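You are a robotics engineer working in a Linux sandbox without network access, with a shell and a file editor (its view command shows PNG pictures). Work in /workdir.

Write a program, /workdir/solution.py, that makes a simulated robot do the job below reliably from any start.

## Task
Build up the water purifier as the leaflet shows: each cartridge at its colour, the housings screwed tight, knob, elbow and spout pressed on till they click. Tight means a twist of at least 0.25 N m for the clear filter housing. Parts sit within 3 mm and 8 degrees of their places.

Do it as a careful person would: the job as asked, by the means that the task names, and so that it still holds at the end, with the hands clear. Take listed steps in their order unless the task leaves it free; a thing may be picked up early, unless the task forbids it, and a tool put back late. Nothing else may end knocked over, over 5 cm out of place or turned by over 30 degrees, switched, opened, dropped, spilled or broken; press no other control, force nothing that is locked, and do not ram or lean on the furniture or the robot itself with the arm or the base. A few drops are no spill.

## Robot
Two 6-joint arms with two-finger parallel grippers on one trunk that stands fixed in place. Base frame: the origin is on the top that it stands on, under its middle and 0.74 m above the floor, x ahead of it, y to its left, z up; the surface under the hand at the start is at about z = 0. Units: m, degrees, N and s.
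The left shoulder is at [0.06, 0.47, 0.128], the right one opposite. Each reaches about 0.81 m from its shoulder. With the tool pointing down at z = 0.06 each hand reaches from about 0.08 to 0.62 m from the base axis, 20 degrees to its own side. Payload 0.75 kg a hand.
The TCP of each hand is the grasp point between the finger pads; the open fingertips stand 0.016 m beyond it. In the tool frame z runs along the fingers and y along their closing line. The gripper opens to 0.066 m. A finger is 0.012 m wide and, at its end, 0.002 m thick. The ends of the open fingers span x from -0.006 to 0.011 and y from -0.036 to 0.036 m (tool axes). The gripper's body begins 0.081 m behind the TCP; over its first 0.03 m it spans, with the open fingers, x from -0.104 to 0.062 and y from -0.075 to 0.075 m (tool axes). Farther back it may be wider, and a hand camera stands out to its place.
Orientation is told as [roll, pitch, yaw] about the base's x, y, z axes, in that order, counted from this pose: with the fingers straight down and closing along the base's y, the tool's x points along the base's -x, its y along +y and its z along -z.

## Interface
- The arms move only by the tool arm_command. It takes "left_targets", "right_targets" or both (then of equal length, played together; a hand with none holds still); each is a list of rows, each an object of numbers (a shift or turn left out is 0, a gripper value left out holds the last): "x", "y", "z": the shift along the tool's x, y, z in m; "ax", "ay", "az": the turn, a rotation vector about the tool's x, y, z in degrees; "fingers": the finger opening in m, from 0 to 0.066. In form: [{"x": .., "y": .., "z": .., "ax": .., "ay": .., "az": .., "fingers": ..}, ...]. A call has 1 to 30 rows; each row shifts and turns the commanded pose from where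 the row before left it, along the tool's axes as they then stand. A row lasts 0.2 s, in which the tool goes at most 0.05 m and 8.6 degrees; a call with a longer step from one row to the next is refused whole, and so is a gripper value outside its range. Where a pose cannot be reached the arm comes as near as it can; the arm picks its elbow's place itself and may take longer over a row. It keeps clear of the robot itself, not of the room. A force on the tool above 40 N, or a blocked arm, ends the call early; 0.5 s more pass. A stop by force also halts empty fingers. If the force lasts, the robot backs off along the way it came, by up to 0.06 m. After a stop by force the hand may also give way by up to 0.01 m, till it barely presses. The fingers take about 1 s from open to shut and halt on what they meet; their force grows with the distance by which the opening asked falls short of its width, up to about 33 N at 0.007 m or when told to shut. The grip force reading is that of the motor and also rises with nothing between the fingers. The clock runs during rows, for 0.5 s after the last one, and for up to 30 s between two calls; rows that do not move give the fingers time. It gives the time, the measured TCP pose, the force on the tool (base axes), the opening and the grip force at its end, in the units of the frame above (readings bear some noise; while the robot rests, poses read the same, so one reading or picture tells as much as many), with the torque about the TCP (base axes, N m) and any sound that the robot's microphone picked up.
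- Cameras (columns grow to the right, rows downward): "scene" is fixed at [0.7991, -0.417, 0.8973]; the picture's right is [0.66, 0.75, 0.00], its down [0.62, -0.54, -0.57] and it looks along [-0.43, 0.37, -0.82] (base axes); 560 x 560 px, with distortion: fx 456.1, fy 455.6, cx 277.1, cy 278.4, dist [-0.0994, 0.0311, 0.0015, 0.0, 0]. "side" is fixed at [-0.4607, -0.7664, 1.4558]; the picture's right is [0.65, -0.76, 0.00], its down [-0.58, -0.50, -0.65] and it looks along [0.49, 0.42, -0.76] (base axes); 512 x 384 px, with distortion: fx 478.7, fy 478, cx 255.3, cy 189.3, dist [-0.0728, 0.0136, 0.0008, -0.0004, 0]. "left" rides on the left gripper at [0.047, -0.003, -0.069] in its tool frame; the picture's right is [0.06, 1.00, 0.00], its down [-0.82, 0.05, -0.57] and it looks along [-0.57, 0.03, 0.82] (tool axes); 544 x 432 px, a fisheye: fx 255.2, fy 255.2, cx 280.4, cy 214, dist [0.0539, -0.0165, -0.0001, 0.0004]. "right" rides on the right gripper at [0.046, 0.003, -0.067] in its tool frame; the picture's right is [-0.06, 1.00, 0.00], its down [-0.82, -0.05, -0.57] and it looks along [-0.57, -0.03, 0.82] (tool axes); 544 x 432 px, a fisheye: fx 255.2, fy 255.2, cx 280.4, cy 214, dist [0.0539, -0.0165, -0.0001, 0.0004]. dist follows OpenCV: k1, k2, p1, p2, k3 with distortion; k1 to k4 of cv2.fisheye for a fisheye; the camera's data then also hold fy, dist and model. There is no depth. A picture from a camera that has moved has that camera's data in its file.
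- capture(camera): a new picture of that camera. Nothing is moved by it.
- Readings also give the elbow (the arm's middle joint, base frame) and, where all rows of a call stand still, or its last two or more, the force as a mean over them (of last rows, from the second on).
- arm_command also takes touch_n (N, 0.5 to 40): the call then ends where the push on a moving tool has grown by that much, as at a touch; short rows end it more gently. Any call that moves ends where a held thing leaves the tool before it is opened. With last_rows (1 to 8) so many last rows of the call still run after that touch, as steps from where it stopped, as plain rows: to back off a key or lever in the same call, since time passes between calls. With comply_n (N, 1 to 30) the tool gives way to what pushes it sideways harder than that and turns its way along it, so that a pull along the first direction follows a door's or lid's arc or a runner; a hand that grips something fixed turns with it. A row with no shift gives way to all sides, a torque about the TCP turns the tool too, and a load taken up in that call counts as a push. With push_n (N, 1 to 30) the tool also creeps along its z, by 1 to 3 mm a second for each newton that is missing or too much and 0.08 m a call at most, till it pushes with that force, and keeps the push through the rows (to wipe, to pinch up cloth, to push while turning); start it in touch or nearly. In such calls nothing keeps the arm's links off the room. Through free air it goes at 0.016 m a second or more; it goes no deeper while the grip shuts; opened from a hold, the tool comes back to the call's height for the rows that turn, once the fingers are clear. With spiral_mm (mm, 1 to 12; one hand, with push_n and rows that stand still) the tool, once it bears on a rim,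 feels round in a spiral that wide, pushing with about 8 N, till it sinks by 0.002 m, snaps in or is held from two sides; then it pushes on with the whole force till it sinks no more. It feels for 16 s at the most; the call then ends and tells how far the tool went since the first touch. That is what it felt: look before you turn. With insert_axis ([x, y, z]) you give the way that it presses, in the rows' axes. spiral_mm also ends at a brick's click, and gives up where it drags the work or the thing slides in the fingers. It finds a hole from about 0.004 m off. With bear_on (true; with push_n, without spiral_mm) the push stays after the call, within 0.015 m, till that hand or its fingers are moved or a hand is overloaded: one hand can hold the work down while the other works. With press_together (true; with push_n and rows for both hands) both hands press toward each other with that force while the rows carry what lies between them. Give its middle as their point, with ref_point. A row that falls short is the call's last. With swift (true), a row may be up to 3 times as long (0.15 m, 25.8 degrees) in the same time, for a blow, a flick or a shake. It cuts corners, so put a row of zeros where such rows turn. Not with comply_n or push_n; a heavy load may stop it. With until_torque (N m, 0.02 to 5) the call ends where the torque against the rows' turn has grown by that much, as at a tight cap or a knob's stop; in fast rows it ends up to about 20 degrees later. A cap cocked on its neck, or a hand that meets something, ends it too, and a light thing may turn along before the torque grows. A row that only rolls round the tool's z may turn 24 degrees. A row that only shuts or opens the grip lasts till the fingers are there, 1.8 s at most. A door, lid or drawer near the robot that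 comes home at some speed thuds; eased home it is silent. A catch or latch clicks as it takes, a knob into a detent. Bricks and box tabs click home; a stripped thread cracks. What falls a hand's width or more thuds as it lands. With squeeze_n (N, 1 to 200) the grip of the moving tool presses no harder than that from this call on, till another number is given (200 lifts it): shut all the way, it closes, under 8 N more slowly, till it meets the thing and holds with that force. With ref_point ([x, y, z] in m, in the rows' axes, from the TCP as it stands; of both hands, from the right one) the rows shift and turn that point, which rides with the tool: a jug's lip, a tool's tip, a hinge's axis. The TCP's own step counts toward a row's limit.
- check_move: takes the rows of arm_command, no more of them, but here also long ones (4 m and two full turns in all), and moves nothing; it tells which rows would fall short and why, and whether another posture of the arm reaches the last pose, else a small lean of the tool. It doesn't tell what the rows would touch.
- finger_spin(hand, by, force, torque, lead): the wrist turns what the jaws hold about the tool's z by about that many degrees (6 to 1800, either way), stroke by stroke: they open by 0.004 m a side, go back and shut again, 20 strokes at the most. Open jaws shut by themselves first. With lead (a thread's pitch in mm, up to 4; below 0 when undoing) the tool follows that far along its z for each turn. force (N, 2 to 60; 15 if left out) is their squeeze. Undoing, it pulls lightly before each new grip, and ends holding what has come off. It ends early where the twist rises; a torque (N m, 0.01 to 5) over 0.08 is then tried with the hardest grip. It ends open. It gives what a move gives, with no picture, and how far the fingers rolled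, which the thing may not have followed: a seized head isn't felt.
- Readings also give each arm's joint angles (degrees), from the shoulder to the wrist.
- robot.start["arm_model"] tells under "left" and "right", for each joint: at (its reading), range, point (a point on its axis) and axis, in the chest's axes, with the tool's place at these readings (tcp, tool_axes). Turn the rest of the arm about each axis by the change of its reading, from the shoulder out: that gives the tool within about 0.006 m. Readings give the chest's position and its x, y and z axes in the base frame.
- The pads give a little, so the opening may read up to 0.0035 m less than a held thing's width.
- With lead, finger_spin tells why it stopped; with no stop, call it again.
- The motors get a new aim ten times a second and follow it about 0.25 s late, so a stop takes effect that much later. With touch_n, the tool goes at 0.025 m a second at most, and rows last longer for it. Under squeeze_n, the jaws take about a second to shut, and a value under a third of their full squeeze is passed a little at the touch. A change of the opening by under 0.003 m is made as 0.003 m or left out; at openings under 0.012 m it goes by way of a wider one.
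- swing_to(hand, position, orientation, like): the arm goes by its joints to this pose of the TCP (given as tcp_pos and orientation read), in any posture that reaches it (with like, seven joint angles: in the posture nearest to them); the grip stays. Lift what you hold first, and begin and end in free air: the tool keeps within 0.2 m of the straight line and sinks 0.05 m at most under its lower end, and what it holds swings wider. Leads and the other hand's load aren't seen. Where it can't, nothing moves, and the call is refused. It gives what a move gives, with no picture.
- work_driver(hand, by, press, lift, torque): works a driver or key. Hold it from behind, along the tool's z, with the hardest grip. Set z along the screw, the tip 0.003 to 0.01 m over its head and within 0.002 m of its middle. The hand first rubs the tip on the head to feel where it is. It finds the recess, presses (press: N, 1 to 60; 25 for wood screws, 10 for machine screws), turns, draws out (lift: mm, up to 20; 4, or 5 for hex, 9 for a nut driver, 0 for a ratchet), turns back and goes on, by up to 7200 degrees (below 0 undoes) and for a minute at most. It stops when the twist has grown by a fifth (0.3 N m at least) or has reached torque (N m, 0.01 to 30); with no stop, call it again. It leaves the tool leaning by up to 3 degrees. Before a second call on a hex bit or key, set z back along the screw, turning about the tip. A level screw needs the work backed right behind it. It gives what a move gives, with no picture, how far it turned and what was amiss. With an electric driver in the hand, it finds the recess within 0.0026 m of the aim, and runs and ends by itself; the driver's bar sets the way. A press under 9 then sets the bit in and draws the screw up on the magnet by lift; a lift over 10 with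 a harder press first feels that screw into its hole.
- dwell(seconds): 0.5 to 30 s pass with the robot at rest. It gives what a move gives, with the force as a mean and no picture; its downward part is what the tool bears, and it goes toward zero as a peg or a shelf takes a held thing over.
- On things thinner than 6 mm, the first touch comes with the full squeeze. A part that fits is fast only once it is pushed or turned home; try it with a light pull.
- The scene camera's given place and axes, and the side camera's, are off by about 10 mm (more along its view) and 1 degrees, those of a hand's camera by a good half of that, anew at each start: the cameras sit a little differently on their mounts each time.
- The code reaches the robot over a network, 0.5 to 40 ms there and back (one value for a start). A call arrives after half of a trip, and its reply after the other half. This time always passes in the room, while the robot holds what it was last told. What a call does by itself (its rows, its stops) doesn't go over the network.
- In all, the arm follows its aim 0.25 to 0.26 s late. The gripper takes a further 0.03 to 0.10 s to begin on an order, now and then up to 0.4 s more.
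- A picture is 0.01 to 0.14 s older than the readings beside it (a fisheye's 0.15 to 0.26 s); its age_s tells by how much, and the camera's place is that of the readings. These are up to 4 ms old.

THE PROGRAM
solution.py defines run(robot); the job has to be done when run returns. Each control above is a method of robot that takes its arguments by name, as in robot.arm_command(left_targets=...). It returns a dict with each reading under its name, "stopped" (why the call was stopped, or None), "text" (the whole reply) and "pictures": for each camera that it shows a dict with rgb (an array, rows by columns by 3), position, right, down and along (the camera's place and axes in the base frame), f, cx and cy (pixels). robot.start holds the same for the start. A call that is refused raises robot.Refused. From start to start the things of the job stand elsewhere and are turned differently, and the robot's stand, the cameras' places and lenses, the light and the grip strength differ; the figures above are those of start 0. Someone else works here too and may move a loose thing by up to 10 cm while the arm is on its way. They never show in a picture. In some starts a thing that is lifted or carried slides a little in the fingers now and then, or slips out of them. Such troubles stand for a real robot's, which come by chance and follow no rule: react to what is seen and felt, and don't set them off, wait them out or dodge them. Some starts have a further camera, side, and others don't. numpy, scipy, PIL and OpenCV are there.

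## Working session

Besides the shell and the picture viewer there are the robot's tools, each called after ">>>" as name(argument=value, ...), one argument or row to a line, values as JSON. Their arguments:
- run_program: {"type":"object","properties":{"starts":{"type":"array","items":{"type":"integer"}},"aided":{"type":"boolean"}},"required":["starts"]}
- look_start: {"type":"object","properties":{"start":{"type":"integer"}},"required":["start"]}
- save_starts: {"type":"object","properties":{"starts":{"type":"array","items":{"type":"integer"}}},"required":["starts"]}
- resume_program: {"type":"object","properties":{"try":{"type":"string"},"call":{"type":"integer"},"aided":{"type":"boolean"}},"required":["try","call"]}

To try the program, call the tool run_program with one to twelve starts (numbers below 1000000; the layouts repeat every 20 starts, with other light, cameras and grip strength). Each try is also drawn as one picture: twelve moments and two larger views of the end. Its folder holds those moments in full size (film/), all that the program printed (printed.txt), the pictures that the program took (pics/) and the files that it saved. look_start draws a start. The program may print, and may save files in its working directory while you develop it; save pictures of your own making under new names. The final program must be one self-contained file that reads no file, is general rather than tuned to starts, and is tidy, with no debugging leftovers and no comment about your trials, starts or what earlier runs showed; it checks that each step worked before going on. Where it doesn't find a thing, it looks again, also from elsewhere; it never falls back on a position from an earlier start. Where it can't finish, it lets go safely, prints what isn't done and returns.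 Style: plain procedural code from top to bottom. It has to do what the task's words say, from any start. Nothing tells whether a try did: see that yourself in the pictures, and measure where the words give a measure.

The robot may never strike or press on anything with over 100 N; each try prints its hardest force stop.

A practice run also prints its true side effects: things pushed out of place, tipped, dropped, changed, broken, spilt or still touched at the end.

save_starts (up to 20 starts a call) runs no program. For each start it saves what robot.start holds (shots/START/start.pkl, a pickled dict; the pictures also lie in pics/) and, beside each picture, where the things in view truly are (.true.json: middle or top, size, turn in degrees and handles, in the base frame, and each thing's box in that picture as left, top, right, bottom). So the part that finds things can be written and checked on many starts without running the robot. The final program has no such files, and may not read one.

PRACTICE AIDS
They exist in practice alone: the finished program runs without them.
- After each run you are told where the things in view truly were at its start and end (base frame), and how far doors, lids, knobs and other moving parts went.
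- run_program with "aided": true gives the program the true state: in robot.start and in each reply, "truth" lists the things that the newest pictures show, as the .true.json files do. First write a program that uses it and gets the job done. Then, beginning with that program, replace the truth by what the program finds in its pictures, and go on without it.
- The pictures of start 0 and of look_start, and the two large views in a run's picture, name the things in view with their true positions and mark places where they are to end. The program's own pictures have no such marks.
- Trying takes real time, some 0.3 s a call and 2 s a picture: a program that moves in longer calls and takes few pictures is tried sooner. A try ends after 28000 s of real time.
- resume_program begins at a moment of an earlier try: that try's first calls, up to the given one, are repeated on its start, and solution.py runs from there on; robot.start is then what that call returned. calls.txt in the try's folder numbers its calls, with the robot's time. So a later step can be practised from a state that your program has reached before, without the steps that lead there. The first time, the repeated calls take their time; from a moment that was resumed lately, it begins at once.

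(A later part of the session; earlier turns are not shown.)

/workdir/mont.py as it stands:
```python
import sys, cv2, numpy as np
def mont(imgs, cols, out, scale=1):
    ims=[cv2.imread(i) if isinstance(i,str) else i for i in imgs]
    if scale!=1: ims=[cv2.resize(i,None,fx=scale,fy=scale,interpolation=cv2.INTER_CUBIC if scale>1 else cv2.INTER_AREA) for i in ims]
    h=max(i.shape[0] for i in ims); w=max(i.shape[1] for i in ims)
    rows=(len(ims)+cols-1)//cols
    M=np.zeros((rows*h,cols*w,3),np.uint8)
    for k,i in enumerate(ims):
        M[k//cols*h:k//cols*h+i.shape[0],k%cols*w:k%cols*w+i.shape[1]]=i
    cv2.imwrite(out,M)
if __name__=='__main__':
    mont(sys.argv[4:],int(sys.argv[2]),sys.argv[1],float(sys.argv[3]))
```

```bash
cd /workdir && cat src/b_shapes.py src/c_eye.py
```

```text
# ---------------------------------------------------------------- shapes
# Every thing is a list of cylinders (start, end, radius, tint) in its own frame, z up as it is fitted.

def upright(low, high, radius, tint, x=0.0, y=0.0):
    return (x, y, low), (x, y, high), radius, tint


def tube(points, radius, tint):
    return [(tuple(a), tuple(b), radius, tint) for a, b in zip(points, points[1:])]


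def circle(radius, count, first=0, last=360):
    angles = np.radians(np.linspace(first, last, count))
    return radius * np.stack([np.cos(angles), np.sin(angles), 0 * angles], 1)


SLAB = np.array([0.135, 0.066, 0.030])     # half length, half width and height of the purifier's base
BOSSES = [(-0.088, 0.028), (0.0, 0.028), (0.088, 0.028)]
BOSS_TOP = 0.0435
INLET, STEM, OUTLET = (-0.11, -0.044), (0.0, -0.044), (0.11, -0.044)
PORT_TOP = 0.044

RING_RADIUS, RING_WALL = 0.026, 0.0022
CARTRIDGES = ("white", "black", "orange")

SHAPES = {
    "base": [upright(SLAB[2], BOSS_TOP, 0.0233, "blue", *at) for at in BOSSES]
    + [upright(BOSS_TOP, 0.058, 0.006, None, *at) for at in BOSSES]
    + [upright(SLAB[2], PORT_TOP, 0.0095, None, *at) for at in (INLET, OUTLET)]
    + [upright(SLAB[2], 0.046, 0.0035, None, *STEM)],
    "ring": tube(circle(RING_RADIUS * 1.0086, 25), RING_WALL, "red"),
    "stopper": [upright(0, 0.008, 0.0065, "blue"), upright(0.008, 0.018, 0.016, "blue")],
    "housing": [upright(0, 0.016, 0.028, "blue"), upright(0.016, 0.114, 0.0265, "clear")],
    "knob": [upright(0, 0.019, 0.014, "black")],
    "elbow": [upright(0, 0.014, 0.005, "blue"), upright(0.014, 0.036, 0.009, "blue"),
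              ((0, 0, 0.0275), (0, -0.025, 0.0275), 0.0063, "blue"), ((0, -0.025, 0.0275), (0, -0.028, 0.0275), 0.006, None)],
    "spout": [upright(0, 0.014, 0.005, None), upright(0.014, 0.027, 0.009, None), upright(0.027, 0.028, 0.009, "flange"),
              upright(0.028, 0.101, 0.0045, "steel")]
    + tube(circle(0.0245, 7, 0, 180)[:, [2, 0, 1]] + [0, -0.0245, 0.101], 0.0045, "steel"),
    "holder": [upright(0, 0.014, 0.011, "black"), upright(0.001, 0.0142, 0.0055, "hole")],
}
for colour in CARTRIDGES:
    SHAPES[colour] = [upright(0, 0.085, 0.019, colour), upright(-0.0002, 0.0852, 0.007, "hole")]

# The parts by which these things show best from above while they stand.
TELLTALES = {"housing": [upright(0.06, 0.114, 0.0265, "clear")],
             "spout": [upright(0, 0.013, 0.012, "black"), upright(0.026, 0.029, 0.008, "flange"),
                       ((0, -0.008, 0.128), (0, -0.041, 0.128), 0.003, "steel")]}

# How things rest when they are loose: their turn from upright, their origin's height, the bearings to try, how likely it is.
STANDING, ON_SIDE, ON_HEAD = np.eye(3), about_y(90), about_y(180)
POSTURES = {
    "ring": [(STANDING, 0.0095, 1, 1), (STANDING, 0.002, 1, 1), (STANDING, 0.03, 1, 0.7), (STANDING, 0.042, 1, 0.7)],
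    "stopper": [(STANDING, 0, 1, 1), (about_y(37), 0.004, 8, 0.9), (ON_SIDE, 0.016, 8, 0.7), (ON_HEAD, 0.018, 1, 0.7)],
    "housing": [(STANDING, 0, 1, 1), (ON_SIDE, 0.028, 24, 0.7), (ON_HEAD, 0.114, 1, 0.7)],
    "knob": [(STANDING, 0, 1, 1), (ON_SIDE, 0.014, 8, 0.7)],
    "elbow": [(STANDING, 0, 12, 1), (ON_SIDE, 0.009, 12, 1), (ON_SIDE.T, 0.009, 12, 1)],
    "spout": [(STANDING, 0.007, 24, 1), (ON_SIDE, 0.007, 36, 0.5), (ON_SIDE.T, 0.007, 36, 0.5)],
    "holder": [(STANDING, 0, 1, 1)],
    **{colour: [(STANDING, 0, 1, 1), (ON_SIDE, 0.019, 24, 0.7)] for colour in CARTRIDGES},
}


def middle_of(kind):
    ends = np.reshape([c[:2] for c in SHAPES[kind]], (-1, 3))
    return (ends.min(0) + ends.max(0)) / 2


def solids(shape, pose):
    """The cylinders of a shape at a pose, as arrays."""
    start, end = carry(pose, [c[0] for c in shape]), carry(pose, [c[1] for c in shape])
    return {"start": start, "axis": unit(end - start), "length": length(end - start),
            "radius": np.array([c[2] for c in shape]), "tint": np.array([str(c[3]) for c in shape], object)}


def joined(groups):
    return {key: np.concatenate([group[key] for group in groups]) for key in groups[0]}


def ray_hits(origin, rays, group):
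    """For each ray and cylinder the distance at which the ray enters it, or infinity."""
    away = origin - group["start"]
    height, slope = np.sum(away * group["axis"], 1), rays @ group["axis"].T
    a = np.maximum(1 - slope ** 2, 1e-9)
    b = rays @ away.T - height * slope
    square = b * b - a * (np.sum(away ** 2, 1) - height ** 2 - group["radius"] ** 2)
    root, slope = np.sqrt(np.maximum(square, 0)), np.where(np.abs(slope) < 1e-9, 1e-9, slope)
    first, second = -height / slope, (group["length"] - height) / slope
    enter = np.maximum((-b - root) / a, np.minimum(first, second))
    leave = np.minimum((-b + root) / a, np.maximum(first, second))
    return np.where((square > 0) & (enter < leave) & (leave > 0), enter, np.inf)


def distances(points, group):
    """For each point and cylinder how far the point is outside it; below zero it is inside."""
    height = points @ group["axis"].T - np.sum(group["start"] * group["axis"], 1)
    square = np.sum(points ** 2, 1)[:, None] - 2 * points @ group["start"].T + np.sum(group["start"] ** 2, 1) - height ** 2
    beside, beyond = np.sqrt(np.maximum(square, 0)) - group["radius"], np.maximum(-height, height - group["length"])
    return np.minimum(np.maximum(beside, beyond), 0) + np.hypot(np.maximum(beside, 0), np.maximum(beyond, 0))


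# ---------------------------------------------------------------- the hand cameras

def mount_of(hand, picture):
    """The camera's given place on the tool."""
    left, _, right = np.linalg.svd(np.stack([picture["right"], picture["down"], picture["along"]], 1))
    return invert(read_pose(hand)) @ frame(picture["position"], left @ right)


def true_mount(hand, calibration):
    mount = world["mount"][hand]
    return frame(mount[:3, 3] + calibration[EYE_SHIFT], spin(calibration[EYE_TURN]) @ mount[:3, :3])


def eye_pose(view, calibration=None):
    hand = view["hand"]
    calibration = world["calibration"][hand] if calibration is None else calibration
    return (foot_pose(hand, calibration) @ nominal_pose(hand, view["joints"] + calibration[OFFSETS])
            @ true_mount(hand, calibration))


def project(lens, eye, points):
    local = (points - eye[:3, 3]) @ eye[:3, :3]
    off_axis = np.hypot(local[..., 0], local[..., 1]) + 1e-12
    angle = np.minimum(np.arctan2(off_axis, local[..., 2]), 1.7)
    scale = angle * np.polyval([*lens["dist"][::-1], 1], angle ** 2) / off_axis
    return np.stack([lens["f"] * scale * local[..., 0] + lens["cx"], lens["fy"] * scale * local[..., 1] + lens["cy"]], -1)


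def sample(image, pixels):
    """The image's values at pixels given as rows by columns by 2."""
    pixels = pixels.astype(np.float32)
    return cv2.remap(image, pixels[..., 0], pixels[..., 1], cv2.INTER_LINEAR, borderMode=cv2.BORDER_CONSTANT)


def finger_section(depth, gap):
    """The x and y ranges of one finger at this z of the tool."""
    back = FINGERTIP - depth
    return ((max(-0.002 - 0.45 * back, -0.028), min(0.010 + 0.37 * back, 0.033)),
            (gap / 2, gap / 2 + min(0.002 + 0.38 * back, 0.025)))


def open_field(hand, lens, gap):
    """Where the picture shows the room, and neither the fingers nor the dark corners."""
    field = np.zeros(lens["rgb"].shape[:2], np.uint8)
    cv2.circle(field, (int(lens["cx"]), int(lens["cy"])), int(1.07 * lens["f"]), 1, -1)
    field[:3], field[-45:], field[:, :3], field[:, -3:] = 0, 0, 0, 0
    eye = true_mount(hand, world["calibration"][hand])
    for side, depth in itertools.product((-1, 1), np.arange(FINGERTIP, -0.075, -0.008)):
        corners = [(x, side * y, z) for z in (depth, depth - 0.008) for xs, ys in [finger_section(z, gap)]
                   for x in np.linspace(*xs, 4) for y in np.linspace(*ys, 3)]
        cv2.fillConvexPoly(field, cv2.convexHull(project(lens, eye, np.array(corners)).astype(np.int32)), 0)
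    return cv2.erode(field, np.ones((7, 7), np.uint8)).astype(np.float32)


def view_of(hand, picture):
    return {"hand": hand, "joints": read_joints(hand), "lens": picture, "maps": {},
            "field": open_field(hand, picture, finger_gap(hand))}


def look(hand):
    call("dwell", seconds=0.5)
    return view_of(hand, world["robot"].capture(camera=hand)["pictures"][hand])


def colour_cast(views):
    """The factors that make the grey trays neutral in a camera's pictures."""
    spots = np.mgrid[0.2:0.55:0.005, -0.5:0.5:0.005, 0:1].reshape(3, 1, -1).T.reshape(1, -1, 3)
    colours = []
    for view in views:
        pixels = project(view["lens"], eye_pose(view), spots)
        colours.append(sample(view["lens"]["rgb"], pixels)[sample(view["field"], pixels) > 0.99])
    colours = np.concatenate(colours).astype(float)
    red, green, blue = colours.T
    grey = colours[(np.abs(blue - red) < 0.14 * (blue + red)) & (green > 80) & (colours.max(1) < 235)]
    return np.median(grey[:, 1:2] / grey, 0) if len(grey) > 200 else np.ones(3)


def balanced(view):
    """The picture without the camera's colour cast, scaled so that its usual brightness is 160."""
    if "balanced" not in view["maps"]:
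        picture = view["lens"]["rgb"].astype(np.float32) * world["white"][view["hand"]].astype(np.float32)
        usual = np.median(picture[::4, ::4, 1][view["field"][::4, ::4] > 0])
        view["maps"]["balanced"] = picture * np.float32(np.clip(160 / max(usual, 1), 0.7, 1.6))
    return view["maps"]["balanced"]


def standing_out(view):
    """How much each pixel differs from the background around it."""
    picture = np.clip(balanced(view) * 0.8, 0, 255).astype(np.uint8)
    difference = cv2.GaussianBlur(picture.astype(np.float32) - cv2.medianBlur(picture, 51), (0, 0), 0.8)
    return np.abs(difference[..., 1]) + 1.5 * np.abs(difference[..., 2] - difference[..., 0])


def gleam(picture):
    """How much narrow stripes and spots are brighter than what is beside them."""
    disc = cv2.getStructuringElement(cv2.MORPH_ELLIPSE, (25, 25))
    return cv2.morphologyEx(cv2.GaussianBlur(picture, (0, 0), 0.7), cv2.MORPH_TOPHAT, disc)


def contrast_map(view, tint):
    """A picture that is brighter on things of this tint than around them."""
    if tint not in view["maps"]:
        red, green, blue = np.moveaxis(balanced(view), 2, 0)
        recipe = {"blue": lambda: 0.55 * blue - red, "clear": lambda: 1.5 * (0.9 * blue - red), "red": lambda: red - green,
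                  "orange": lambda: 0.7 * red - blue, "white": lambda: blue, "slab": lambda: blue, "flange": lambda: blue, "green": lambda: green,
                  "black": lambda: -np.maximum(red, blue), "hole": lambda: -red,
                  "steel": lambda: 60 * np.tanh(standing_out(view) / 30)}
        view["maps"][tint] = np.ascontiguousarray(recipe[tint](), np.float32)
    return view["maps"][tint]


def ramp(values, low, high):
    return np.clip((values - low) / (high - low), 0, 1)


def likeness_map(view, tint):
    """From 0 to 1, how much each pixel looks like this tint."""
    if ("like", tint) not in view["maps"]:
        red, green, blue = np.moveaxis(balanced(view), 2, 0)
        cool, ruddy, yellow = ((a - b) / (a + b + 20) for a, b in ((blue, red), (red, green), (green, blue)))
        grey, glare = ramp(np.abs(cool), 0.16, 0.09), ramp(view["lens"]["rgb"], 238.0, 251.0)
        recipe = {"blue": lambda: ramp(cool, 0.19, 0.33), "clear": lambda: ramp(cool, 0.035, 0.09),
                  "red": lambda: ramp(ruddy, 0.14, 0.26) * ramp(yellow, 0.16, 0.08),
                  "orange": lambda: ramp(red - blue + 40 * glare[..., 0], 95, 120) * ramp(yellow, 0.06, 0.12),
                  "white": lambda: np.maximum(ramp(green, 175, 215), glare[..., 1]) * grey,
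                  "black": lambda: ramp(np.maximum(red, blue), 125, 90), "hole": lambda: ramp(red, 110, 60),
                  "steel": lambda: ramp(gleam(blue), 20, 50) * ramp(cool, 0.2, 0.1), "flange": lambda: likeness_map(view, "steel"),
                  "wood": lambda: ramp(cool, -0.11, -0.16) * ramp(cool, -0.5, -0.42) * ramp(yellow, 0.02, 0.06)}
        view["maps"]["like", tint] = np.ascontiguousarray(recipe[tint](), np.float32)
    return view["maps"]["like", tint]


# ---------------------------------------------------------------- fitting outlines

def cylinder_outline(eye, start, axis, size, radius, bore):
    """Points on a cylinder's outline as seen from the eye, with the outline's direction and the way out."""
    height = np.dot(eye - start, axis)
    toward = eye - start - height * axis
    edge = np.arccos(min(1.0, radius / (length(toward) + 1e-9)))
    first = unit(toward)
    second = np.cross(axis, first)
    rows = []
    if edge > 0.3 and not bore:
        count = int(size / 0.006 + 0.7)
        for side in (-edge, edge):
            out = np.cos(side) * first + np.sin(side) * second
            rows += [(start + (k + 0.5) / count * size * axis + radius * out, axis, out) for k in range(count)]
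    if radius > 0.0046:
        count = int(12 + radius / 0.001)
        angles = ((np.arange(count) + 0.5) / count - 0.5) * 2 * np.pi
        outs = np.outer(np.cos(angles), first) + np.outer(np.sin(angles), second)
        for level, sign, faces_eye in ((0, -1, height < 0), (size, 1, height > size)):
            shown = outs[np.full(count, faces_eye) if bore else (np.abs(angles) > edge) == faces_eye]
            rows += zip(start + level * axis + radius * shown, np.cross(axis, shown), shown + sign * axis)
    return rows


def slab_outline(eye, pose):
    """The top edges of the base that stand against the table."""
    rows = []
    for side, sign in itertools.product((0, 1), (-1, 1)):
        out, along = sign * pose[:3, side], pose[:3, 1 - side]
        middle = pose[:3, 3] + SLAB[side] * out + (SLAB[2] - 0.001) * pose[:3, 2]
        if np.dot(eye - middle, out) < 0:
            rows += [(middle + step * along, along, out + pose[:3, 2])
                     for step in np.arange(0.012 - SLAB[1 - side], SLAB[1 - side] - 0.011, 0.012)]
    return rows


def outline(view, kind, pose, others=None):
    """The visible outline of a thing: points, pixels, outward normals in the picture and tints."""
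    eye, lens, own = eye_pose(view), view["lens"], solids(SHAPES[kind], pose)
    rows, tints = [], []
    for start, axis, size, radius, tint in zip(*own.values()):
        found = cylinder_outline(eye[:3, 3], start, axis, size, radius, tint == "hole") if tint != "None" else []
        rows, tints = rows + found, tints + [tint] * len(found)
    if kind == "base":
        found = slab_outline(eye[:3, 3], pose)
        rows, tints = rows + found, tints + ["slab"] * len(found)
    (points, along, out), tints = np.moveaxis(np.array(rows), 1, 0), np.array(tints, object)
    sight = points - eye[:3, 3]
    across = unit(np.cross(along, sight))
    across *= np.sign(np.sum(across * out, 1))[:, None]
    scene = own if others is None else joined([own, others])
    hits = ray_hits(eye[:3, 3], unit(sight + 0.0012 * across), scene)
    hidden = hits.min(1) < length(sight) - 0.002
    merged = np.isfinite(hits.min(1)) & (scene["tint"][hits.argmin(1)] == tints)
    pixels = project(lens, eye, points)
    way = unit(project(lens, eye, points + 1e-4 * along) - pixels)
    normals = np.stack([way[:, 1], -way[:, 0]], 1)
    normals *= np.sign(np.sum(normals * (project(lens, eye, points + 1e-4 * across) - pixels), 1))[:, None]
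    keep = ~hidden & ~merged & (sample(view["field"], pixels[None])[0] > 0.99)
    return points[keep], pixels[keep], normals[keep], tints[keep]


def find_edges(view, pixels, normals, tints, reach):
    """How far along each normal the thing's edge lies, and whether there is a clear one."""
    steps = np.arange(-reach - 1.5, reach + 1.51, 0.5)
    offsets, clear = np.zeros(len(pixels)), np.zeros(len(pixels), bool)
    for tint in set(tints):
        chosen = tints == tint
        profile = sample(contrast_map(view, tint), pixels[chosen, None] + steps[:, None] * normals[chosen, None])
        drop = profile[:, :-4] - profile[:, 4:]
        peaks = drop[:, 1:-1] * (drop[:, 1:-1] >= drop[:, :-2]) * (drop[:, 1:-1] >= drop[:, 2:])
        best, line = np.argmax(peaks * (1 - 0.4 * (steps[3:-3] / reach) ** 2), 1), np.arange(len(drop))
        before, peak, after = (drop[line, best + k] for k in range(3))
        offsets[chosen] = steps[3 + best] + np.clip((before - after) / np.minimum(before - 2 * peak + after, -1e-6), -2, 2) / 4
        clear[chosen] = peaks[line, best] > 16
    if len(pixels):
        beyond = sample(contrast_map(view, "green"), (pixels + (offsets + 3)[:, None] * normals)[None])[0]
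        clear &= (beyond > 30) | (tints == "hole")
    return offsets, clear


def nudged(pose, change, pivot):
    """The pose after a small shift (m) and turn (degrees) about the pivot."""
    turn = spin(change[3:6])
    return frame(pivot + change[:3] + turn @ (pose[:3, 3] - pivot), turn @ pose[:3, :3])


def fit(kind, pose, views, spread, reaches=(8, 5, 3, 2, 2), others=None, axes=np.eye(3)):
    """Moves a thing's outline onto the edges in the views. The spread, along and about the axes, holds it back.

    Gives the pose, the share of the outline that lies on edges, the number of such points and the fit's information."""
    both = np.kron(np.eye(2), axes)
    prior = np.zeros((8, 8))
    prior[:6, :6], prior[6:, 6:] = both @ np.diag(np.asarray(spread, float) ** -2) @ both.T, np.eye(2) / 0.5 ** 2
    middle, total = middle_of(kind), np.zeros(8)
    for reach in reaches:
        pivot, rows, offsets, shown = carry(pose, middle), [np.zeros((0, 8))], [np.zeros(0)], 0
        for view in views:
            points, pixels, normals, tints = outline(view, kind, pose, others) if in_sight(view, pivot) else ([],) * 4
            if len(points):
                offset, clear = find_edges(view, pixels, normals, tints, reach)
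                moved = project(view["lens"], eye_pose(view), points[:, None] + 1e-5 * np.eye(3))
                pull = np.sum((moved - pixels[:, None]) * normals[:, None], 2) / 1e-5
                row = np.column_stack([pull, np.radians(np.cross(points - pivot, pull)), tints != "slab", tints == "slab"])
                rows, offsets, shown = rows + [row[clear]], offsets + [offset[clear]], shown + len(points)
        rows, offsets, change = np.concatenate(rows), np.concatenate(offsets), np.zeros(8)
        for scale in (reach / 2, reach / 3, reach / 4, reach / 4):
            weighed = rows.T / (1 + ((offsets - rows @ change) / scale) ** 2) / (2 * scale) ** 2
            change = np.linalg.solve(weighed @ rows + prior, weighed @ offsets - prior @ total)
        pose = nudged(pose, change, pivot)
        total[:6] += change[:6]
    support = int(np.sum(np.abs(offsets - rows @ change) < 1.1))
    information = np.linalg.inv(np.linalg.inv(weighed @ rows + prior)[:6, :6])
    return {"pose": pose, "share": support / max(shown, 1), "support": support, "information": information, "pivot": pivot}


def in_sight(view, point):
    eye = eye_pose(view)
    return angle_between(point - eye[:3, 3], eye[:3, 2]) < 72


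def slid_into_place(view, kind, pose, reach):
    """The pose after the shift across the picture that lays the outline best on edges."""
    points, pixels, normals, tints = outline(view, kind, pose)
    if len(points) < 10:
        return pose
    steps = np.arange(-reach, reach + 1, 2.0)
    shifts, score = np.stack(np.meshgrid(steps, steps), -1).reshape(-1, 1, 2), 0
    for tint in set(tints):
        smooth, chosen = cv2.GaussianBlur(contrast_map(view, tint), (0, 0), 2), tints == tint
        inside, outside = (sample(smooth, pixels[chosen] + shifts + side * normals[chosen]) for side in (-3, 3))
        score = score + np.clip(inside - outside, 0, 100).sum(1)
    eye, middle = eye_pose(view), points.mean(0)
    moved = project(view["lens"], eye, middle + 1e-3 * np.eye(3)) - project(view["lens"], eye, middle)
    return shifted(pose, 1e-3 * np.linalg.pinv(moved.T) @ shifts[np.argmax(score), 0])


# ---------------------------------------------------------------- calibrating the arms on the base

def sight_base(view):
    """Notes how the base stands to the camera in this view, if it shows clearly."""
    guess = slid_into_place(view, "base", world["stands"][-1], 44)
    found = fit("base", guess, [view], [0.03, 0.03, 0.03, 10, 10, 10], (12, 10, 8, 5, 3, 2, 2))
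    if found["share"] > 0.7 and found["support"] > 70:
        to_eye = invert(eye_pose(view))
        both = np.kron(np.eye(2), to_eye[:3, :3])
        covariance = both @ np.linalg.inv(found["information"]) @ both.T + np.diag([1e-4] * 3 + [0.04] * 3) ** 2
        world["sightings"].append({"view": {key: view[key] for key in ("hand", "joints")}, "stand": len(world["stands"]) - 1,
                                   "pose": to_eye @ found["pose"], "pivot": carry(invert(found["pose"]), found["pivot"]),
                                   "weight": np.linalg.cholesky(np.linalg.inv(covariance)).T})
    return found


def calibrate():
    """Finds both arms' calibration, and where the base stood, from all sightings."""
    size = len(CALIBRATION_SPREAD)

    def unpack(x):
        return ({hand: x[k * size:(k + 1) * size] * CALIBRATION_SPREAD for k, hand in enumerate(HANDS)},
                [flat_pose(*stand) for stand in x[2 * size:].reshape(-1, 3) * [0.01, 0.01, 1]])

    def misfit(x):
        calibration, stands = unpack(x)
        rows = [x[:2 * size]]
        for seen in world["sightings"]:
            pose = invert(eye_pose(seen["view"], calibration[seen["view"]["hand"]])) @ stands[seen["stand"]]
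            rows.append(seen["weight"] @ np.concatenate([carry(pose, seen["pivot"]) - carry(seen["pose"], seen["pivot"]),
                                                         spin_of(pose[:3, :3] @ seen["pose"][:3, :3].T)]))
        return np.concatenate(rows)

    x = np.concatenate([world["calibration"][hand] / CALIBRATION_SPREAD for hand in HANDS]
                       + [[100 * stand[0, 3], 100 * stand[1, 3], bearing(stand[:, 0])] for stand in world["stands"]])
    x = least_squares(misfit, x, max_nfev=8).x
    solution = least_squares(misfit, x, loss="cauchy", f_scale=3, max_nfev=8)
    old, (world["calibration"], world["stands"]) = world["calibration"], unpack(solution.x)
    for hand in world["aim"]:
        world["aim"][hand] = world["aim"][hand] + (world["calibration"][hand] - old[hand])[OFFSETS]
    return solution
```

```bash
cd /workdir && cat src/d_find.py src/dev0.py off.py t10.py lib2.py
```

```text
# ---------------------------------------------------------------- finding things

CELL = 0.002
BENCH = (0.06, 0.64, -0.70, 0.70)     # x and y ranges in which things are looked for
TRAY_TOP = 0.004
LOOSE = [0.01, 0.01, 0.002, 3, 3, 25]


def chart(views, area=BENCH):
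    """A top view of an area that is drawn from several pictures, at any height."""
    xs, ys = np.arange(area[0], area[1], CELL), np.arange(area[2], area[3], CELL)
    return {"views": views, "corner": np.array([xs[0], ys[0]]), "cells": np.stack(np.meshgrid(xs, ys, indexing="ij"), -1),
            "rays": {}, "layers": {}}


def layer(sheet, tint, height):
    """The mean and the greatest likeness of a tint over the views, in the plane at this height."""
    level = round(height / CELL)
    if level not in sheet["rays"]:
        coarse = sheet["cells"][::5, ::5]
        points, sheet["rays"][level] = np.dstack([coarse, np.full(coarse.shape[:2], level * CELL)]), []
        for view in sheet["views"]:
            eye = eye_pose(view)
            nearness = ramp(length(points - eye[:3, 3]), 0.62, 0.3) ** 2
            sheet["rays"][level].append(np.dstack([project(view["lens"], eye, points), nearness]).astype(np.float32))
    if (tint, level) not in sheet["layers"]:
        size = sheet["cells"].shape[1::-1]
        total, weights, best = (np.zeros(size[::-1], np.float32) for _ in range(3))
        for view, coarse in zip(sheet["views"], sheet["rays"][level]):
            fine = cv2.warpAffine(coarse, np.diag([5.0, 5.0, 0])[:2], size, borderMode=cv2.BORDER_REPLICATE)
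            weight, value = sample(view["field"], fine) * fine[..., 2], sample(likeness_map(view, tint), fine)
            total, weights, best = total + weight * value, weights + weight, np.maximum(best, value * (weight > 0.1))
        sheet["layers"][tint, level] = total / (weights + 0.1), best
    return sheet["layers"][tint, level]


def match_map(sheet, shape, pose):
    """How well a thing, turned and raised as the pose says, matches at each cell."""
    group = solids(shape, pose)
    ends = np.concatenate([group["start"], group["start"] + group["axis"] * group["length"][:, None]])
    steps = np.arange(0, length(ends[:, :2]).max() + group["radius"].max() + 0.008, CELL)
    steps = np.concatenate([-steps[:0:-1], steps])
    cells = np.stack(np.meshgrid(steps, steps, indexing="ij"), -1).reshape(-1, 2)
    product, tints = 1, sorted(set(group["tint"]) - {"None"})
    for tint in tints:
        own, score = group["tint"] == tint, 0
        low, high = ends[np.tile(own, 2), 2].min(), ends[np.tile(own, 2), 2].max()
        shares = (0.97,) if tint == "hole" else (0.6,) if high - low < 0.025 else (0.35, 0.65, 0.95)
        for height in CELL * np.round((low + (high - low) * np.array(shares)) / CELL):
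            apart = distances(np.column_stack([cells, np.full(len(cells), height)]), group)
            inside = (apart[:, own].min(1) < 0) & ((apart[:, group["tint"] == "hole"] > 0.002).all(1) | (tint == "hole"))
            around = (apart[:, own].min(1) > 0.002) & (apart[:, own].min(1) < 0.008)
            if tint == "clear":
                around &= apart.min(1) > 0.002
            kernel = inside / max(inside.sum(), 1) - (1 if tint in ("steel", "flange") else 0.6) * around / max(around.sum(), 1)
            score = score + cv2.filter2D(layer(sheet, tint, height)[0], -1, kernel.reshape(len(steps), -1).astype(np.float32),
                                         borderType=cv2.BORDER_CONSTANT) / len(shares)
        product = product * np.maximum(cv2.dilate(score, np.ones((5, 5))) if tint == "steel" else score, 0.03)
    return product ** (1 / len(tints))


def peaks(sheet, scores):
    """The best cells of several score maps, as (score, x, y, number of the map)."""
    best = np.max(scores, 0)
    rows, columns = np.nonzero((best == cv2.dilate(best, np.ones((13, 13), np.uint8))) & (best > 0.12))
    found = [(best[r, c], *sheet["cells"][r, c], int(np.argmax([score[r, c] for score in scores]))) for r, c in zip(rows, columns)]
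    return sorted(found, reverse=True)


def nearest_views(views, point, count=6):
    def shows(view):
        return in_sight(view, point) and sample(view["field"], project(view["lens"], eye_pose(view), point)[None, None])[0, 0] > 0

    return sorted(filter(shows, views), key=lambda view: length(eye_pose(view)[:3, 3] - point))[:count]


def solids_of(things):
    return joined([solids(SHAPES[thing["kind"]], thing["pose"]) for thing in things]) if things else None


def overlaps(kind, pose, others):
    own = solids(SHAPES[kind], pose)
    cores = np.concatenate([own["start"] + own["axis"] * own["length"][:, None] * share for share in (0.1, 0.5, 0.9)])
    return others is not None and distances(cores, others).min() < 0


def candidates(sheet, kind, count, others):
    """Fitted poses of things of this kind in the charted area, each with a merit."""
    found = []
    for rank, (axes, height, bearings, odds) in enumerate(POSTURES[kind]):
        poses = [frame([0, 0, height + TRAY_TOP], about_z(360 * k / bearings) @ axes) for k in range(bearings)]
        poses = [shifted(pose, -(pose[:3, :3] @ middle_of(kind)) * [1, 1, 0]) for pose in poses]
        shape = TELLTALES.get(kind, SHAPES[kind]) if rank == 0 else SHAPES[kind]
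        seeds = [(score, shifted(poses[number], [x, y, 0]))
                 for score, x, y, number in peaks(sheet, [match_map(sheet, shape, pose) for pose in poses])]
        for score, pose in itertools.islice((seed for seed in seeds if not overlaps(kind, seed[1], others)), count + 2):
            result = fit(kind, pose, nearest_views(sheet["views"], carry(pose, middle_of(kind))), LOOSE, (6, 4, 3, 2), others)
            found.append({**result, "kind": kind, "rank": rank, "merit": odds * score * result["share"]})
    return found

# ======== development only ========
import pickle, time
np.set_printoptions(suppress=True,linewidth=200,precision=4)
OUT=open('out.txt','w'); SHOTS=[]
def say(*a): print(*a,file=OUT,flush=True)
def snap(h,tag):
    call('dwell',seconds=.5); d=world['robot'].capture(camera=h); p=d['pictures'][h]
    SHOTS.append(dict(tag=tag,hand=h,pic={k:(cv2.imencode('.png',v)[1] if k=='rgb' else v) for k,v in p.items()},reply={k:v for k,v in world['reply'].items() if k not in('pictures','text','truth')},truth=d.get('truth')))
def run(robot):
    world.update(robot=robot,reply=robot.start,calibration={h:np.zeros(17) for h in HANDS},aim={},heard=[])
    b=[t for t in robot.start['truth'] if 'base' in t['name']][0]; target=np.r_[b['centre'][:2],.04]
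    def go(h,pose):
        q=easy_joints(h,pose); r=swing_joints(h,q)
        if r['stopped']: say(h,q.round(),r['stopped'])
    def polar(h,az,r,z,tilt=0):
        p=SHOULDER[h]*[1,1,0]+about_z(az if h=='right' else -az)@[r,0,z]; return frame(p,leaning(h,p,tilt))
    for h in sorted(HANDS,key=lambda h:-abs(tool(h)[1,3])): go(h,polar(h,15,.25,.28))
    for h in HANDS:
        for az,r,z,t in((-5,.24,.28,0),(-3,.38,.28,-5),(20,.41,.28,-5),(20,.30,.28,0),(45,.26,.28,0),(42,.42,.28,-3),(62,.43,.28,0),(78,.32,.28,0)):
            go(h,polar(h,az,r,z,t)); snap(h,'survey')
        rng=np.random.default_rng(0); C=[]
        for i in range(1500):
            R=leaning(h,target,rng.uniform(-15,45),rng.uniform(-180,180),rng.uniform(-70,70)); d=rng.uniform(.2,.33)
            pose=frame(target-R@(unit(np.array([-.15,rng.uniform(-.3,.3),1]))*d+[.047,0,-.068]),R); q=easy_joints(h,pose)
            pts=carry(pose,[[x,y,z] for x in(-.104,.07) for y in(-.075,.075) for z in(-.07,-.12)]+[[0,.035,.016],[0,-.035,.016]])
            if q is not None and pts[:,2].min()>.18 and pts[:,0].max()<.53 and pts[:,0].min()>.08 and q[4]>25 and abs(q[3])<70: C.append(q)
        C=np.array(C); W=C*[3,2,2,1.5,1.5,.35]; pick=[int(np.argmax(C[:,5]))]
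        while len(pick)<10: pick.append(int(np.argmax(np.min(length(W[:,None]-W[pick]),1))))
        say('cands',len(C)); go(h,polar(h,50,.33,.28))
        for q in sorted(C[pick],key=lambda q:q[5]):
            go(h,pose_at(h,q)); snap(h,'cal')
        go(h,polar(h,50,.33,.28)); go(h,polar(h,15,.25,.28))
    if b['yaw']==-91 and b['centre'][0]>.43:
        p=np.array([.26,.03,.22]); R=leaning('right',p,40); e=np.array([.26,.03,.25])
        go('right',frame(e-R@(np.array([-.4,0,.92])*.24+[.047,0,-.068]),R))
        for g in(.066,.02):
            call('arm_command',left_targets=[{'fingers':g}])
            for roll in(-135,-45,45,135):
                go('left',frame(p,leaning('left',p,0,roll))); snap('right','gripper')
            snap('left','self')
    pickle.dump(SHOTS,open('shots.pkl','wb'))
import pickle,sys,time,glob,numpy as np,cv2
np.set_printoptions(suppress=True,linewidth=200,precision=3)
from mont import mont
exec(''.join(open(f).read() for f in sorted(glob.glob('src/[a-z]_*.py'))))
LAY=pickle.load(open('layouts.pkl','rb'))
def load(run):
    S=pickle.load(open(run+'/shots.pkl','rb')); V=[]
    world.update(calibration={h:np.zeros(17) for h in HANDS},aim={},mount={},sightings=[],heard=[],things=[],white={h:np.ones(3) for h in HANDS},casts={h:[np.ones(3)] for h in HANDS})
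    for s in S:
        h=s['hand']; p=dict(s['pic']); p['rgb']=cv2.imdecode(p['rgb'],1); world['reply']=s['reply']
        if h not in world['mount']: world['mount'][h]=mount_of(h,p)
        v=view_of(h,p); v.update(tag=s['tag'],truth=s['truth'],reply=s['reply']); V.append(v)
    world['white']={h:colour_cast([v for v in V if v['hand']==h and v['tag']=='survey']) for h in HANDS}
    return V
def big(v,s=2,g=1): return cv2.resize(((v['lens']['rgb'][...,::-1]/255.)**g*255).astype(np.uint8),None,fx=s,fy=s,interpolation=cv2.INTER_CUBIC)
def dots(img,uv,s,col=(0,255,0),r=1):
    for u,v in np.asarray(uv).reshape(-1,2):
        if abs(u)<3000 and abs(v)<3000: cv2.circle(img,(int(round((u+.5)*s-.5)),int(round((v+.5)*s-.5))),r,col,-1)
def crop(v,pt,half=60,s=4,marks=(),g=1):
    img=big(v,s,g)
    for k,m in enumerate(marks): dots(img,m,s,[(0,255,0),(0,0,255),(0,255,255)][k%3])
    u,w=project(v['lens'],eye_pose(v),np.array(pt,float))*s
    return cv2.getRectSubPix(img,(2*half*s,2*half*s),(float(int(u)),float(int(w))))
def calibrated(run):
    V=load(run); n=int(run.split('start')[1]); world['calibration'],world['stands'],world['white']=pickle.load(open('cal.pkl','rb'))[n]
    for v in V: v['field']=open_field(v['hand'],v['lens'],v['reply'][v['hand']+'_finger_gap'])
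    return V
def plane(v,pose,xr,yr,res,g=1,grid=10):
    xs,ys=np.arange(*xr,res),np.arange(*yr,res); G=np.stack(np.meshgrid(xs,ys),-1); P=carry(pose,np.concatenate([G,0*G[...,:1]],-1)*1e-3)
    uv=project(v['lens'],eye_pose(v),P).astype(np.float32); im=cv2.remap(((v['lens']['rgb'][...,::-1]/255.)**g*255).astype(np.uint8),uv[...,0],uv[...,1],cv2.INTER_CUBIC)
    if grid:
        for x in range(int(np.ceil(xr[0]/grid))*grid,xr[1],grid):
            for y in range(int(np.ceil(yr[0]/grid))*grid,yr[1],grid):
                cv2.circle(im,(int((x-xr[0])/res),int((y-yr[0])/res)),2 if x==0 or y==0 else 1,(0,0,255) if x==0 or y==0 else (0,255,255) if x%(5*grid)==0 or y%(5*grid)==0 else (0,255,0),-1)
    return im
def cols(a,b): return np.column_stack([a,b,np.cross(a,b)]).astype(float)
def oldload(run):
    V=[]
    for tag,h,d,last in pickle.load(open(run+'/log.pkl','rb')):
        if h not in HANDS: continue
        p=d['pictures'][h]; world['reply']=last
        if h not in world['mount']: world['mount'][h]=mount_of(h,p)
        v=view_of(h,p); v.update(tag=tag,truth=d['truth'],reply=last); V.append(v)
    return V
def cal3():
    world.update(calibration={h:np.zeros(17) for h in HANDS},aim={},mount={},sightings=[],heard=[],things=[],white={h:np.ones(3) for h in HANDS},casts={h:[np.ones(3)] for h in HANDS}); b=LAY[3][0]
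    world['stands']=[flat_pose(*b['centre'][:2],b['yaw'])]
    for v in oldload('runs/005_start3'): sight_base(v)
    calibrate()
def gauge(n):
    b=LAY[n%20][0]; return frame([*(world['stands'][0][:2,3]-b['centre'][:2]),0])
from off import *
NAME={'ring':'ring','stopper':'stopper','housing':'housing','knob':'knob','elbow':'elbow','spout':'spout','white':'white','black':'black filter','orange':'orange'}
ALL=[40,45,46,47,48,49,51,54,55,56,58,59]
def truths(n,kind): return [carry(gauge(n),t['centre']) for t in LAY[n%20] if NAME.get(kind,'#') in t['name']]
if __name__=='__main__':
  for n in (ALL if sys.argv[1]=='all' else map(int,sys.argv[1].split(','))):
    V=calibrated(f'runs/021_start{n}'); sheet=chart([v for v in V if v['tag']=='survey']); known=[dict(kind='base',pose=world['stands'][0])]
    line=f'{n}'; t=time.process_time()
    for group in sys.argv[2].split(','):
        C=[];got=[];left={}
        for kind in group.split('+'):
            left[kind]=len(truths(n,kind)) or 1; C+=candidates(sheet,kind,left[kind],solids_of(known))
        line+=' |'; extra=set()
        for c in sorted(C,key=lambda c:-c['merit']):
            kind=c['kind']
            if overlaps(kind,c['pose'],solids_of(got)) or kind in extra: continue
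            d=min([length(c['pivot']-p)*1000 for p in truths(n,kind)] or [0])
            line+=f" {'/' if not left[kind] else ''}{kind[:2]}{c['rank']}:{c['merit']*100:.0f}"+(f"!!{d:.0f}" if d>6 and left[kind] else '')
            if kind=='spout' and left[kind]: line+=f"y{bearing(c['pose'][:,0]):.0f}"
            if left[kind]: left[kind]-=1; got.append(c)
            else: extra.add(kind)
        known+=got
    print(line,f'{time.process_time()-t:.0f}s',flush=True)
import numpy as np, cv2, pickle, time
from scipy.spatial.transform import Rotation as Rot
np.set_printoptions(suppress=True,linewidth=170)
R0=np.diag([-1.,1.,-1.]); Z=np.array([0,0,1.]); HANDS=('left','right')
def rv2R(v): return Rot.from_rotvec(v,degrees=True).as_matrix()
def R2rv(R): return Rot.from_matrix(R).as_rotvec(degrees=True)
def rpy2R(o): return Rot.from_euler('xyz',o,degrees=True).as_matrix()@R0
def R2rpy(R): return Rot.from_matrix(R@R0).as_euler('xyz',degrees=True)
def Rz(a): return rv2R([0,0,a])
SH={'left':np.array([.06,.47,.128]),'right':np.array([.06,-.47,.128])}
BAND=np.array([0.15,0.5,0.42,0.15,0.22,0.18])
def sag(q):
    a,b,t=np.sin(np.radians([q[1]+11.3,q[1]+q[2],q[1]+q[2]+q[4]*np.cos(np.radians(q[3]))]))
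    return np.array([0,-.8*a-.6*b-.15*t,-.45*b-.15*t,0,-.15*t,0])
def fk0(h,q):
    R1=rv2R([0,0,q[0]]); R2=R1@rv2R([0,q[1],0]); e=SH[h]+R2@[.06,0,.3]
    R3=R2@rv2R([0,q[2],0]); w=e+R3@[0,0,.3]; R6=R3@rv2R([0,0,q[3]])@rv2R([0,q[4],0])@rv2R([0,0,q[5]])
    return w+R6@[0,0,.2],R6
def ik0(h,p,R):
    w=p-0.2*R[:,2]-SH[h]; az=np.arctan2(w[1],w[0]); r=np.hypot(w[0],w[1]); d=np.hypot(r,w[2])
    a,b=np.hypot(.06,.3),.3
    assert d<a+b,('reach',h,p,d)
    q2=np.arctan2(r,w[2])-np.arccos((a*a+d*d-b*b)/(2*a*d)); e=np.pi-np.arccos((a*a+b*b-d*d)/(2*a*b))
    F=Rot.from_euler('ZY',[az,q2+e]).as_matrix()
    q4,q5,q6=Rot.from_matrix(F.T@R).as_euler('ZYZ',degrees=True)
    if abs(q4)>110: q4,q5,q6=(q4%360)-180,-q5,(q6%360)-180
    return np.array([np.degrees(az),np.degrees(q2)-11.31,np.degrees(e)+11.31,q4,q5,q6])
def fk(h,q):
    p,R=fk0(h,q); b,B=S['base'][h]; return B@(p-SH[h])+SH[h]+b,B@R
def ik(h,p,R):
    b,B=S['base'][h]; return ik0(h,B.T@(p-SH[h]-b)+SH[h],B.T@R)
def azim(h,p): return np.degrees(np.arctan2(*(np.array(p)-SH[h])[1::-1]))
def down(h,p,roll=0.,tilt=0.): return Rz(azim(h,p))@rv2R([0,-tilt,0])@Rz(roll)@R0
def ori(yaw,tilt=0.,roll=0.): return Rz(yaw)@rv2R([0,-tilt,0])@Rz(roll)@R0
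S={}; LOG=[]; OUT=open('out.txt','w'); AIM={}
OFF={3:{'left':[-0.38,-0.09,0.01,1.41,-0.59,0.02,-2.13,-1.22,.18,.06,.11],'right':[0.25,0.32,0.2,-0.73,-2.62,0.42,-7.58,.94,.12,-.09,-.41]},
 15:{'left':[2.3,-.1,-.2,-7.2,1.6,1.7,6.2,5.6,-.6,-.2,0],'right':[.3,-.1,.1,-.7,.6,-1.3,2.5,-.2,.4,-.2,.1]}}
def say(*a): print(*a,file=OUT,flush=True)
def init(robot,s):
    S['r']=robot; S['last']=robot.start; S['off']={h:np.array(OFF[s][h][:6]) for h in HANDS}; S['base']={h:(np.array(OFF[s][h][6:9])*1e-3,rv2R([*OFF[s][h][9:],0])) for h in HANDS}
    for h in HANDS: AIM[h]=qtrue(h)
def rpose(h):
    d=S['last']; return np.array(d[h+'_tcp_pos']),rpy2R(d[h+'_orientation'])
def qtrue(h): return ik0(h,*rpose(h))+S['off'][h]
def pose(h): return fk(h,qtrue(h))
def rows_along(h,qs):
    rows=[]; P=[fk0(h,q-S['off'][h]+sag(q)) for q in qs]
    for (p0,Ra),(p1,Rb) in zip(P,P[1:]):
        rows.append(dict(zip(('x','y','z','ax','ay','az'),map(float,np.r_[Ra.T@(p1-p0),R2rv(Ra.T@Rb)]))))
    return rows
def play(paths,**kw):
    rows={h:rows_along(h,[AIM[h]]+list(q)) for h,q in paths.items()}
    n=len(next(iter(rows.values())))
    for i in range(0,n,30):
        d=S['r'].arm_command(**{h+'_targets':r[i:i+30] for h,r in rows.items()},**kw); S['last']=d
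        if d['stopped']: break
    for h,q in paths.items(): AIM[h]=qtrue(h)-sag(qtrue(h)) if d['stopped'] or 'push_n' in kw else q[-1]
    return d
def cmd(h,rows,**kw):
    d=S['r'].arm_command(**{h+'_targets':rows},**kw); S['last']=d
    if d['stopped'] or 'push_n' in kw: AIM[h]=qtrue(h)-sag(qtrue(h))
    return d
def show(h,tag,*names):
    d=S['last'];q,Q=pose(h)
    extra={k:v for k,v in d.items() if not any(k.endswith(e) for e in ('_tcp_pos','_orientation','_contact_force','_wrist_torque','_finger_gap','_finger_force','angles','_elbow','z of','mean force')) and not k.startswith('stopped in') and k not in('stops so far','text','truth','pictures','time_s','chest position','chest axes') and v}
    say(h[0],tag,(q*1000).round(1),'F',d[h+'_contact_force'],'T',d[h+'_wrist_torque'],'g',d[h+'_finger_gap'],d[h+'_finger_force'],'t',d['time_s'],extra or '',*[tr(n) for n in names])
def T(name,k=0): return [t for t in S['last']['truth'] if name in t['name']][k]
def C(name,k=0): return np.array(T(name,k)['centre'])
def tr(n):
    t=T(*n) if isinstance(n,tuple) else T(n); return f"| {n} {np.round(np.array(t['centre'])*1000)} y{t['yaw']} t{t['tilt']} {t['foot_top_z']}"
def lead(h,g):
    e=g-qtrue(h); return g+np.sign(e)*BAND*(np.abs(e)>.1)
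def swings(goals):
    G={h:lead(h,ik(h,np.array(p,float),R)) for h,(p,R) in goals.items()}; n=1
    while True:
        P={h:np.linspace(AIM[h],g,n+1) for h,g in G.items()}
        if all(np.linalg.norm([r['x'],r['y'],r['z']])<.04 and np.linalg.norm([r['ax'],r['ay'],r['az']])<8.3 for h in P for r in rows_along(h,P[h])): break
        n+=1
    return play({h:q[1:] for h,q in P.items()})
def swing(h,p,R): return swings({h:(p,R)})
def track(h,poses):
    qs=[ik(h,p,R) for p,R in poses]; out=[]; prev=qtrue(h); lag=np.clip(AIM[h]-prev,-BAND,BAND)
    for q in qs:
        lag=np.where(np.abs(q-prev)>.03,np.sign(q-prev)*BAND,lag*.5); out.append(q+lag); prev=q
    return out
def lines(goals,step=.02,**kw):
    n=1; A={}
    for h,(p,R) in goals.items():
        p0,Ra=pose(h); R=Ra if R is None else R; rv=R2rv(Ra.T@R); A[h]=(p0,Ra,np.array(p,float),rv)
        n=max(n,int(max(np.linalg.norm(p-p0)/step,np.linalg.norm(rv)/6))+1)
    return play({h:track(h,[(p0+(p-p0)*t,Ra@rv2R(rv*t)) for t in np.linspace(0,1,n+1)[1:]]) for h,(p0,Ra,p,rv) in A.items()},**kw)
def line(h,p,R=None,step=.02,**kw): return lines({h:(p,R)},step,**kw)
def settle(h,p,R,tol=.0007,n=5):
    g=ik(h,np.array(p,float),R); E=[]
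    for it in range(n+1):
        m=qtrue(h); e=fk(h,m)[0]-p; E.append(round(float(np.linalg.norm(e*[1,1,.5]))*1000,1))
        if E[-1]<tol*1000 or it==n: break
        err=g-m; sg=np.sign(err); lag=np.clip(AIM[h]-m,-2*BAND-.3,2*BAND+.3)
        push=np.maximum(BAND+np.abs(err),sg*lag+np.maximum(.7*np.abs(err),.04))
        play({h:[np.where(np.abs(err)>[.04,.04,.04,.12,.12,.3],m+sg*push,m+np.clip(lag,-.6*BAND,.6*BAND))]})
    say('  settle',E)
def sync(h,p=None,R=None):
    q=qtrue(h) if p is None else ik(h,np.array(p,float),R); a,b=fk0(h,q-S['off'][h]+sag(q))
    S['last']=S['r'].swing_to(hand=h,position=list(map(float,a)),orientation=list(map(float,R2rpy(b))),like=list(S['last'][h+'_joint angles'])); AIM[h]=q
def grip(h,g,**kw): return cmd(h,[{'fingers':g}],**kw)
def grips(g,**kw):
    S['last']=S['r'].arm_command(left_targets=[{'fingers':g}],right_targets=[{'fingers':g}],**kw)
def cap(c,tag=''):
    d=S['r'].capture(camera=c); LOG.append((tag,c,d,{k:v for k,v in S['last'].items() if k!='pictures'})); return d
def save(): pickle.dump(LOG,open('log.pkl','wb'))
def lookat(t,dist,R):
    return np.array(t)-R@np.array([-.57,0,.82])*dist-R@np.array([.047,0,-.068])
def onbase(x,y,z):
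    b=T('base'); return rv2R([0,0,b['yaw']])@[x,y,z]+np.r_[b['centre'][:2],0]
KLOG=[]; LIFT=[.005,.01,.015,.02]
def jac(h,q):
    p,R=fk(h,q); J=np.zeros((6,6))
    for j in range(6):
        a,b=fk(h,q+np.eye(6)[j]*.01); J[:,j]=np.r_[a-p,np.radians(R2rv(b@R.T))]/np.radians(.01)
    return J
def klog(h):
    d=S['last']; q=qtrue(h); KLOG.append(np.r_[AIM[h]-q,jac(h,q-S['off'][h]).T@np.r_[d[h+'_contact_force'],d[h+'_wrist_torque']]])
def jmove(G):
    n=1
    while True:
        P={h:np.linspace(AIM[h],g,n+1) for h,g in G.items()}
        if all(np.linalg.norm([r['x'],r['y'],r['z']])<.012 and np.linalg.norm([r['ax'],r['ay'],r['az']])<4 for h in P for r in rows_along(h,P[h])): break
        n+=1
    return play({h:q[1:] for h,q in P.items()})
def shove(side,goal,tilt=15,yaws=None):
    b=T('base'); o=np.r_[b['centre'][:2],0]; y0=b['yaw']; dy=(goal[2]-y0+180)%360-180
    G={}
    for h in HANDS:
        p=onbase(side[h]*.088,.028,.0505); mid=Rz(y0+dy/2)@[side[h]*.088,.028,0]+(o+[*goal[:2],0])/2
        G[h]=(p,ori(azim(h,mid)-dy/2+(yaws or {}).get(h,0),tilt))
    swings({h:(p+[0,0,.09],R) for h,(p,R) in G.items()})
    lines({h:(p+[0,0,.025],R) for h,(p,R) in G.items()})
    lines(G,.01)
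    for h in HANDS: settle(h,*G[h],tol=.002,n=2)
    grips(0.)
    P={h:pose(h) for h in HANDS}
    for dz in LIFT:
        jmove({h:ik(h,P[h][0]+[0,0,dz],P[h][1]) for h in HANDS})
        for h in HANDS: show(h,f'lift {dz}','base')
    for i in range(20):
        N={h:pose(h) for h in HANDS}
        a,b=P['left'][0]-P['right'][0],N['left'][0]-N['right'][0]; turned=np.degrees(np.arctan2(np.cross(a,b)[2],a[:2]@b[:2]))
        c=(N['left'][0]+N['right'][0])/2+Rz(turned)@(o-(P['left'][0]+P['right'][0])/2); c[2]=0
        dc=np.r_[goal[:2],0]-c; da=dy-turned; say('est',(c*1000).round(),round(y0+turned,1),tr('base'),*[(AIM[h]-qtrue(h)).round(1)[:3] for h in HANDS],S['last']['stopped'])
        far=np.linalg.norm(dc)+np.radians(abs(da))*.09
        if far<.006: break
        s=min(1,.045/far); Gq={}
        for h in HANDS:
            p=Rz(da*s)@(N[h][0]-c)+c+dc*s
            Gq[h]=ik(h,p,Rz(turned+da*s)@P[h][1])+AIM[h]-qtrue(h)
        jmove(Gq)
        for h in HANDS: klog(h)
    jmove({h:qtrue(h) for h in HANDS})
    grips(.066)
    lines({h:(pose(h)[0]+[0,0,.09],None) for h in HANDS})
    show('left','up','base')
def park(h):
    p=SH[h]*[1,1,0]+[.25,0,.25]; swing(h,p,down(h,p))

def pick(h,p,R,g=0.,open=.066,up=.07,**kw):
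    swing(h,p+[0,0,up],R); sync(h,p+[0,0,up],R); grip(h,open); line(h,p+[0,0,.012],R); line(h,p,R,.006); settle(h,p,R,.001,3); grip(h,g,**kw)
def held(h,name,k=0):
    p,R=pose(h); v=R.T@(C(name,k)-p); say('held',(v*1000).round(1)); return v
def kfit():
    K=np.array(KLOG); say('K',[np.polyfit(np.radians(K[:,j]),-K[:,6+j],1).round(2) for j in range(6)],len(K)); np.save('klog.npy',K)

def rollto(h,q6,rate=23,dz=0.,**kw):
    q=AIM[h].copy(); n=int(abs(q6-q[5])/rate)+1; d=(q6-q[5])/n
    r=S['r'].arm_command(**{h+'_targets':[{'az':float(d)}|({'z':dz/n} if dz else {})]*n},**kw); S['last']=r
    if r['stopped']: AIM[h]=qtrue(h)-sag(qtrue(h))
    else:
        p,R=fk(h,q); AIM[h]=ik(h,p+R[:,2]*dz,R); AIM[h][5]=q6
    return r
```

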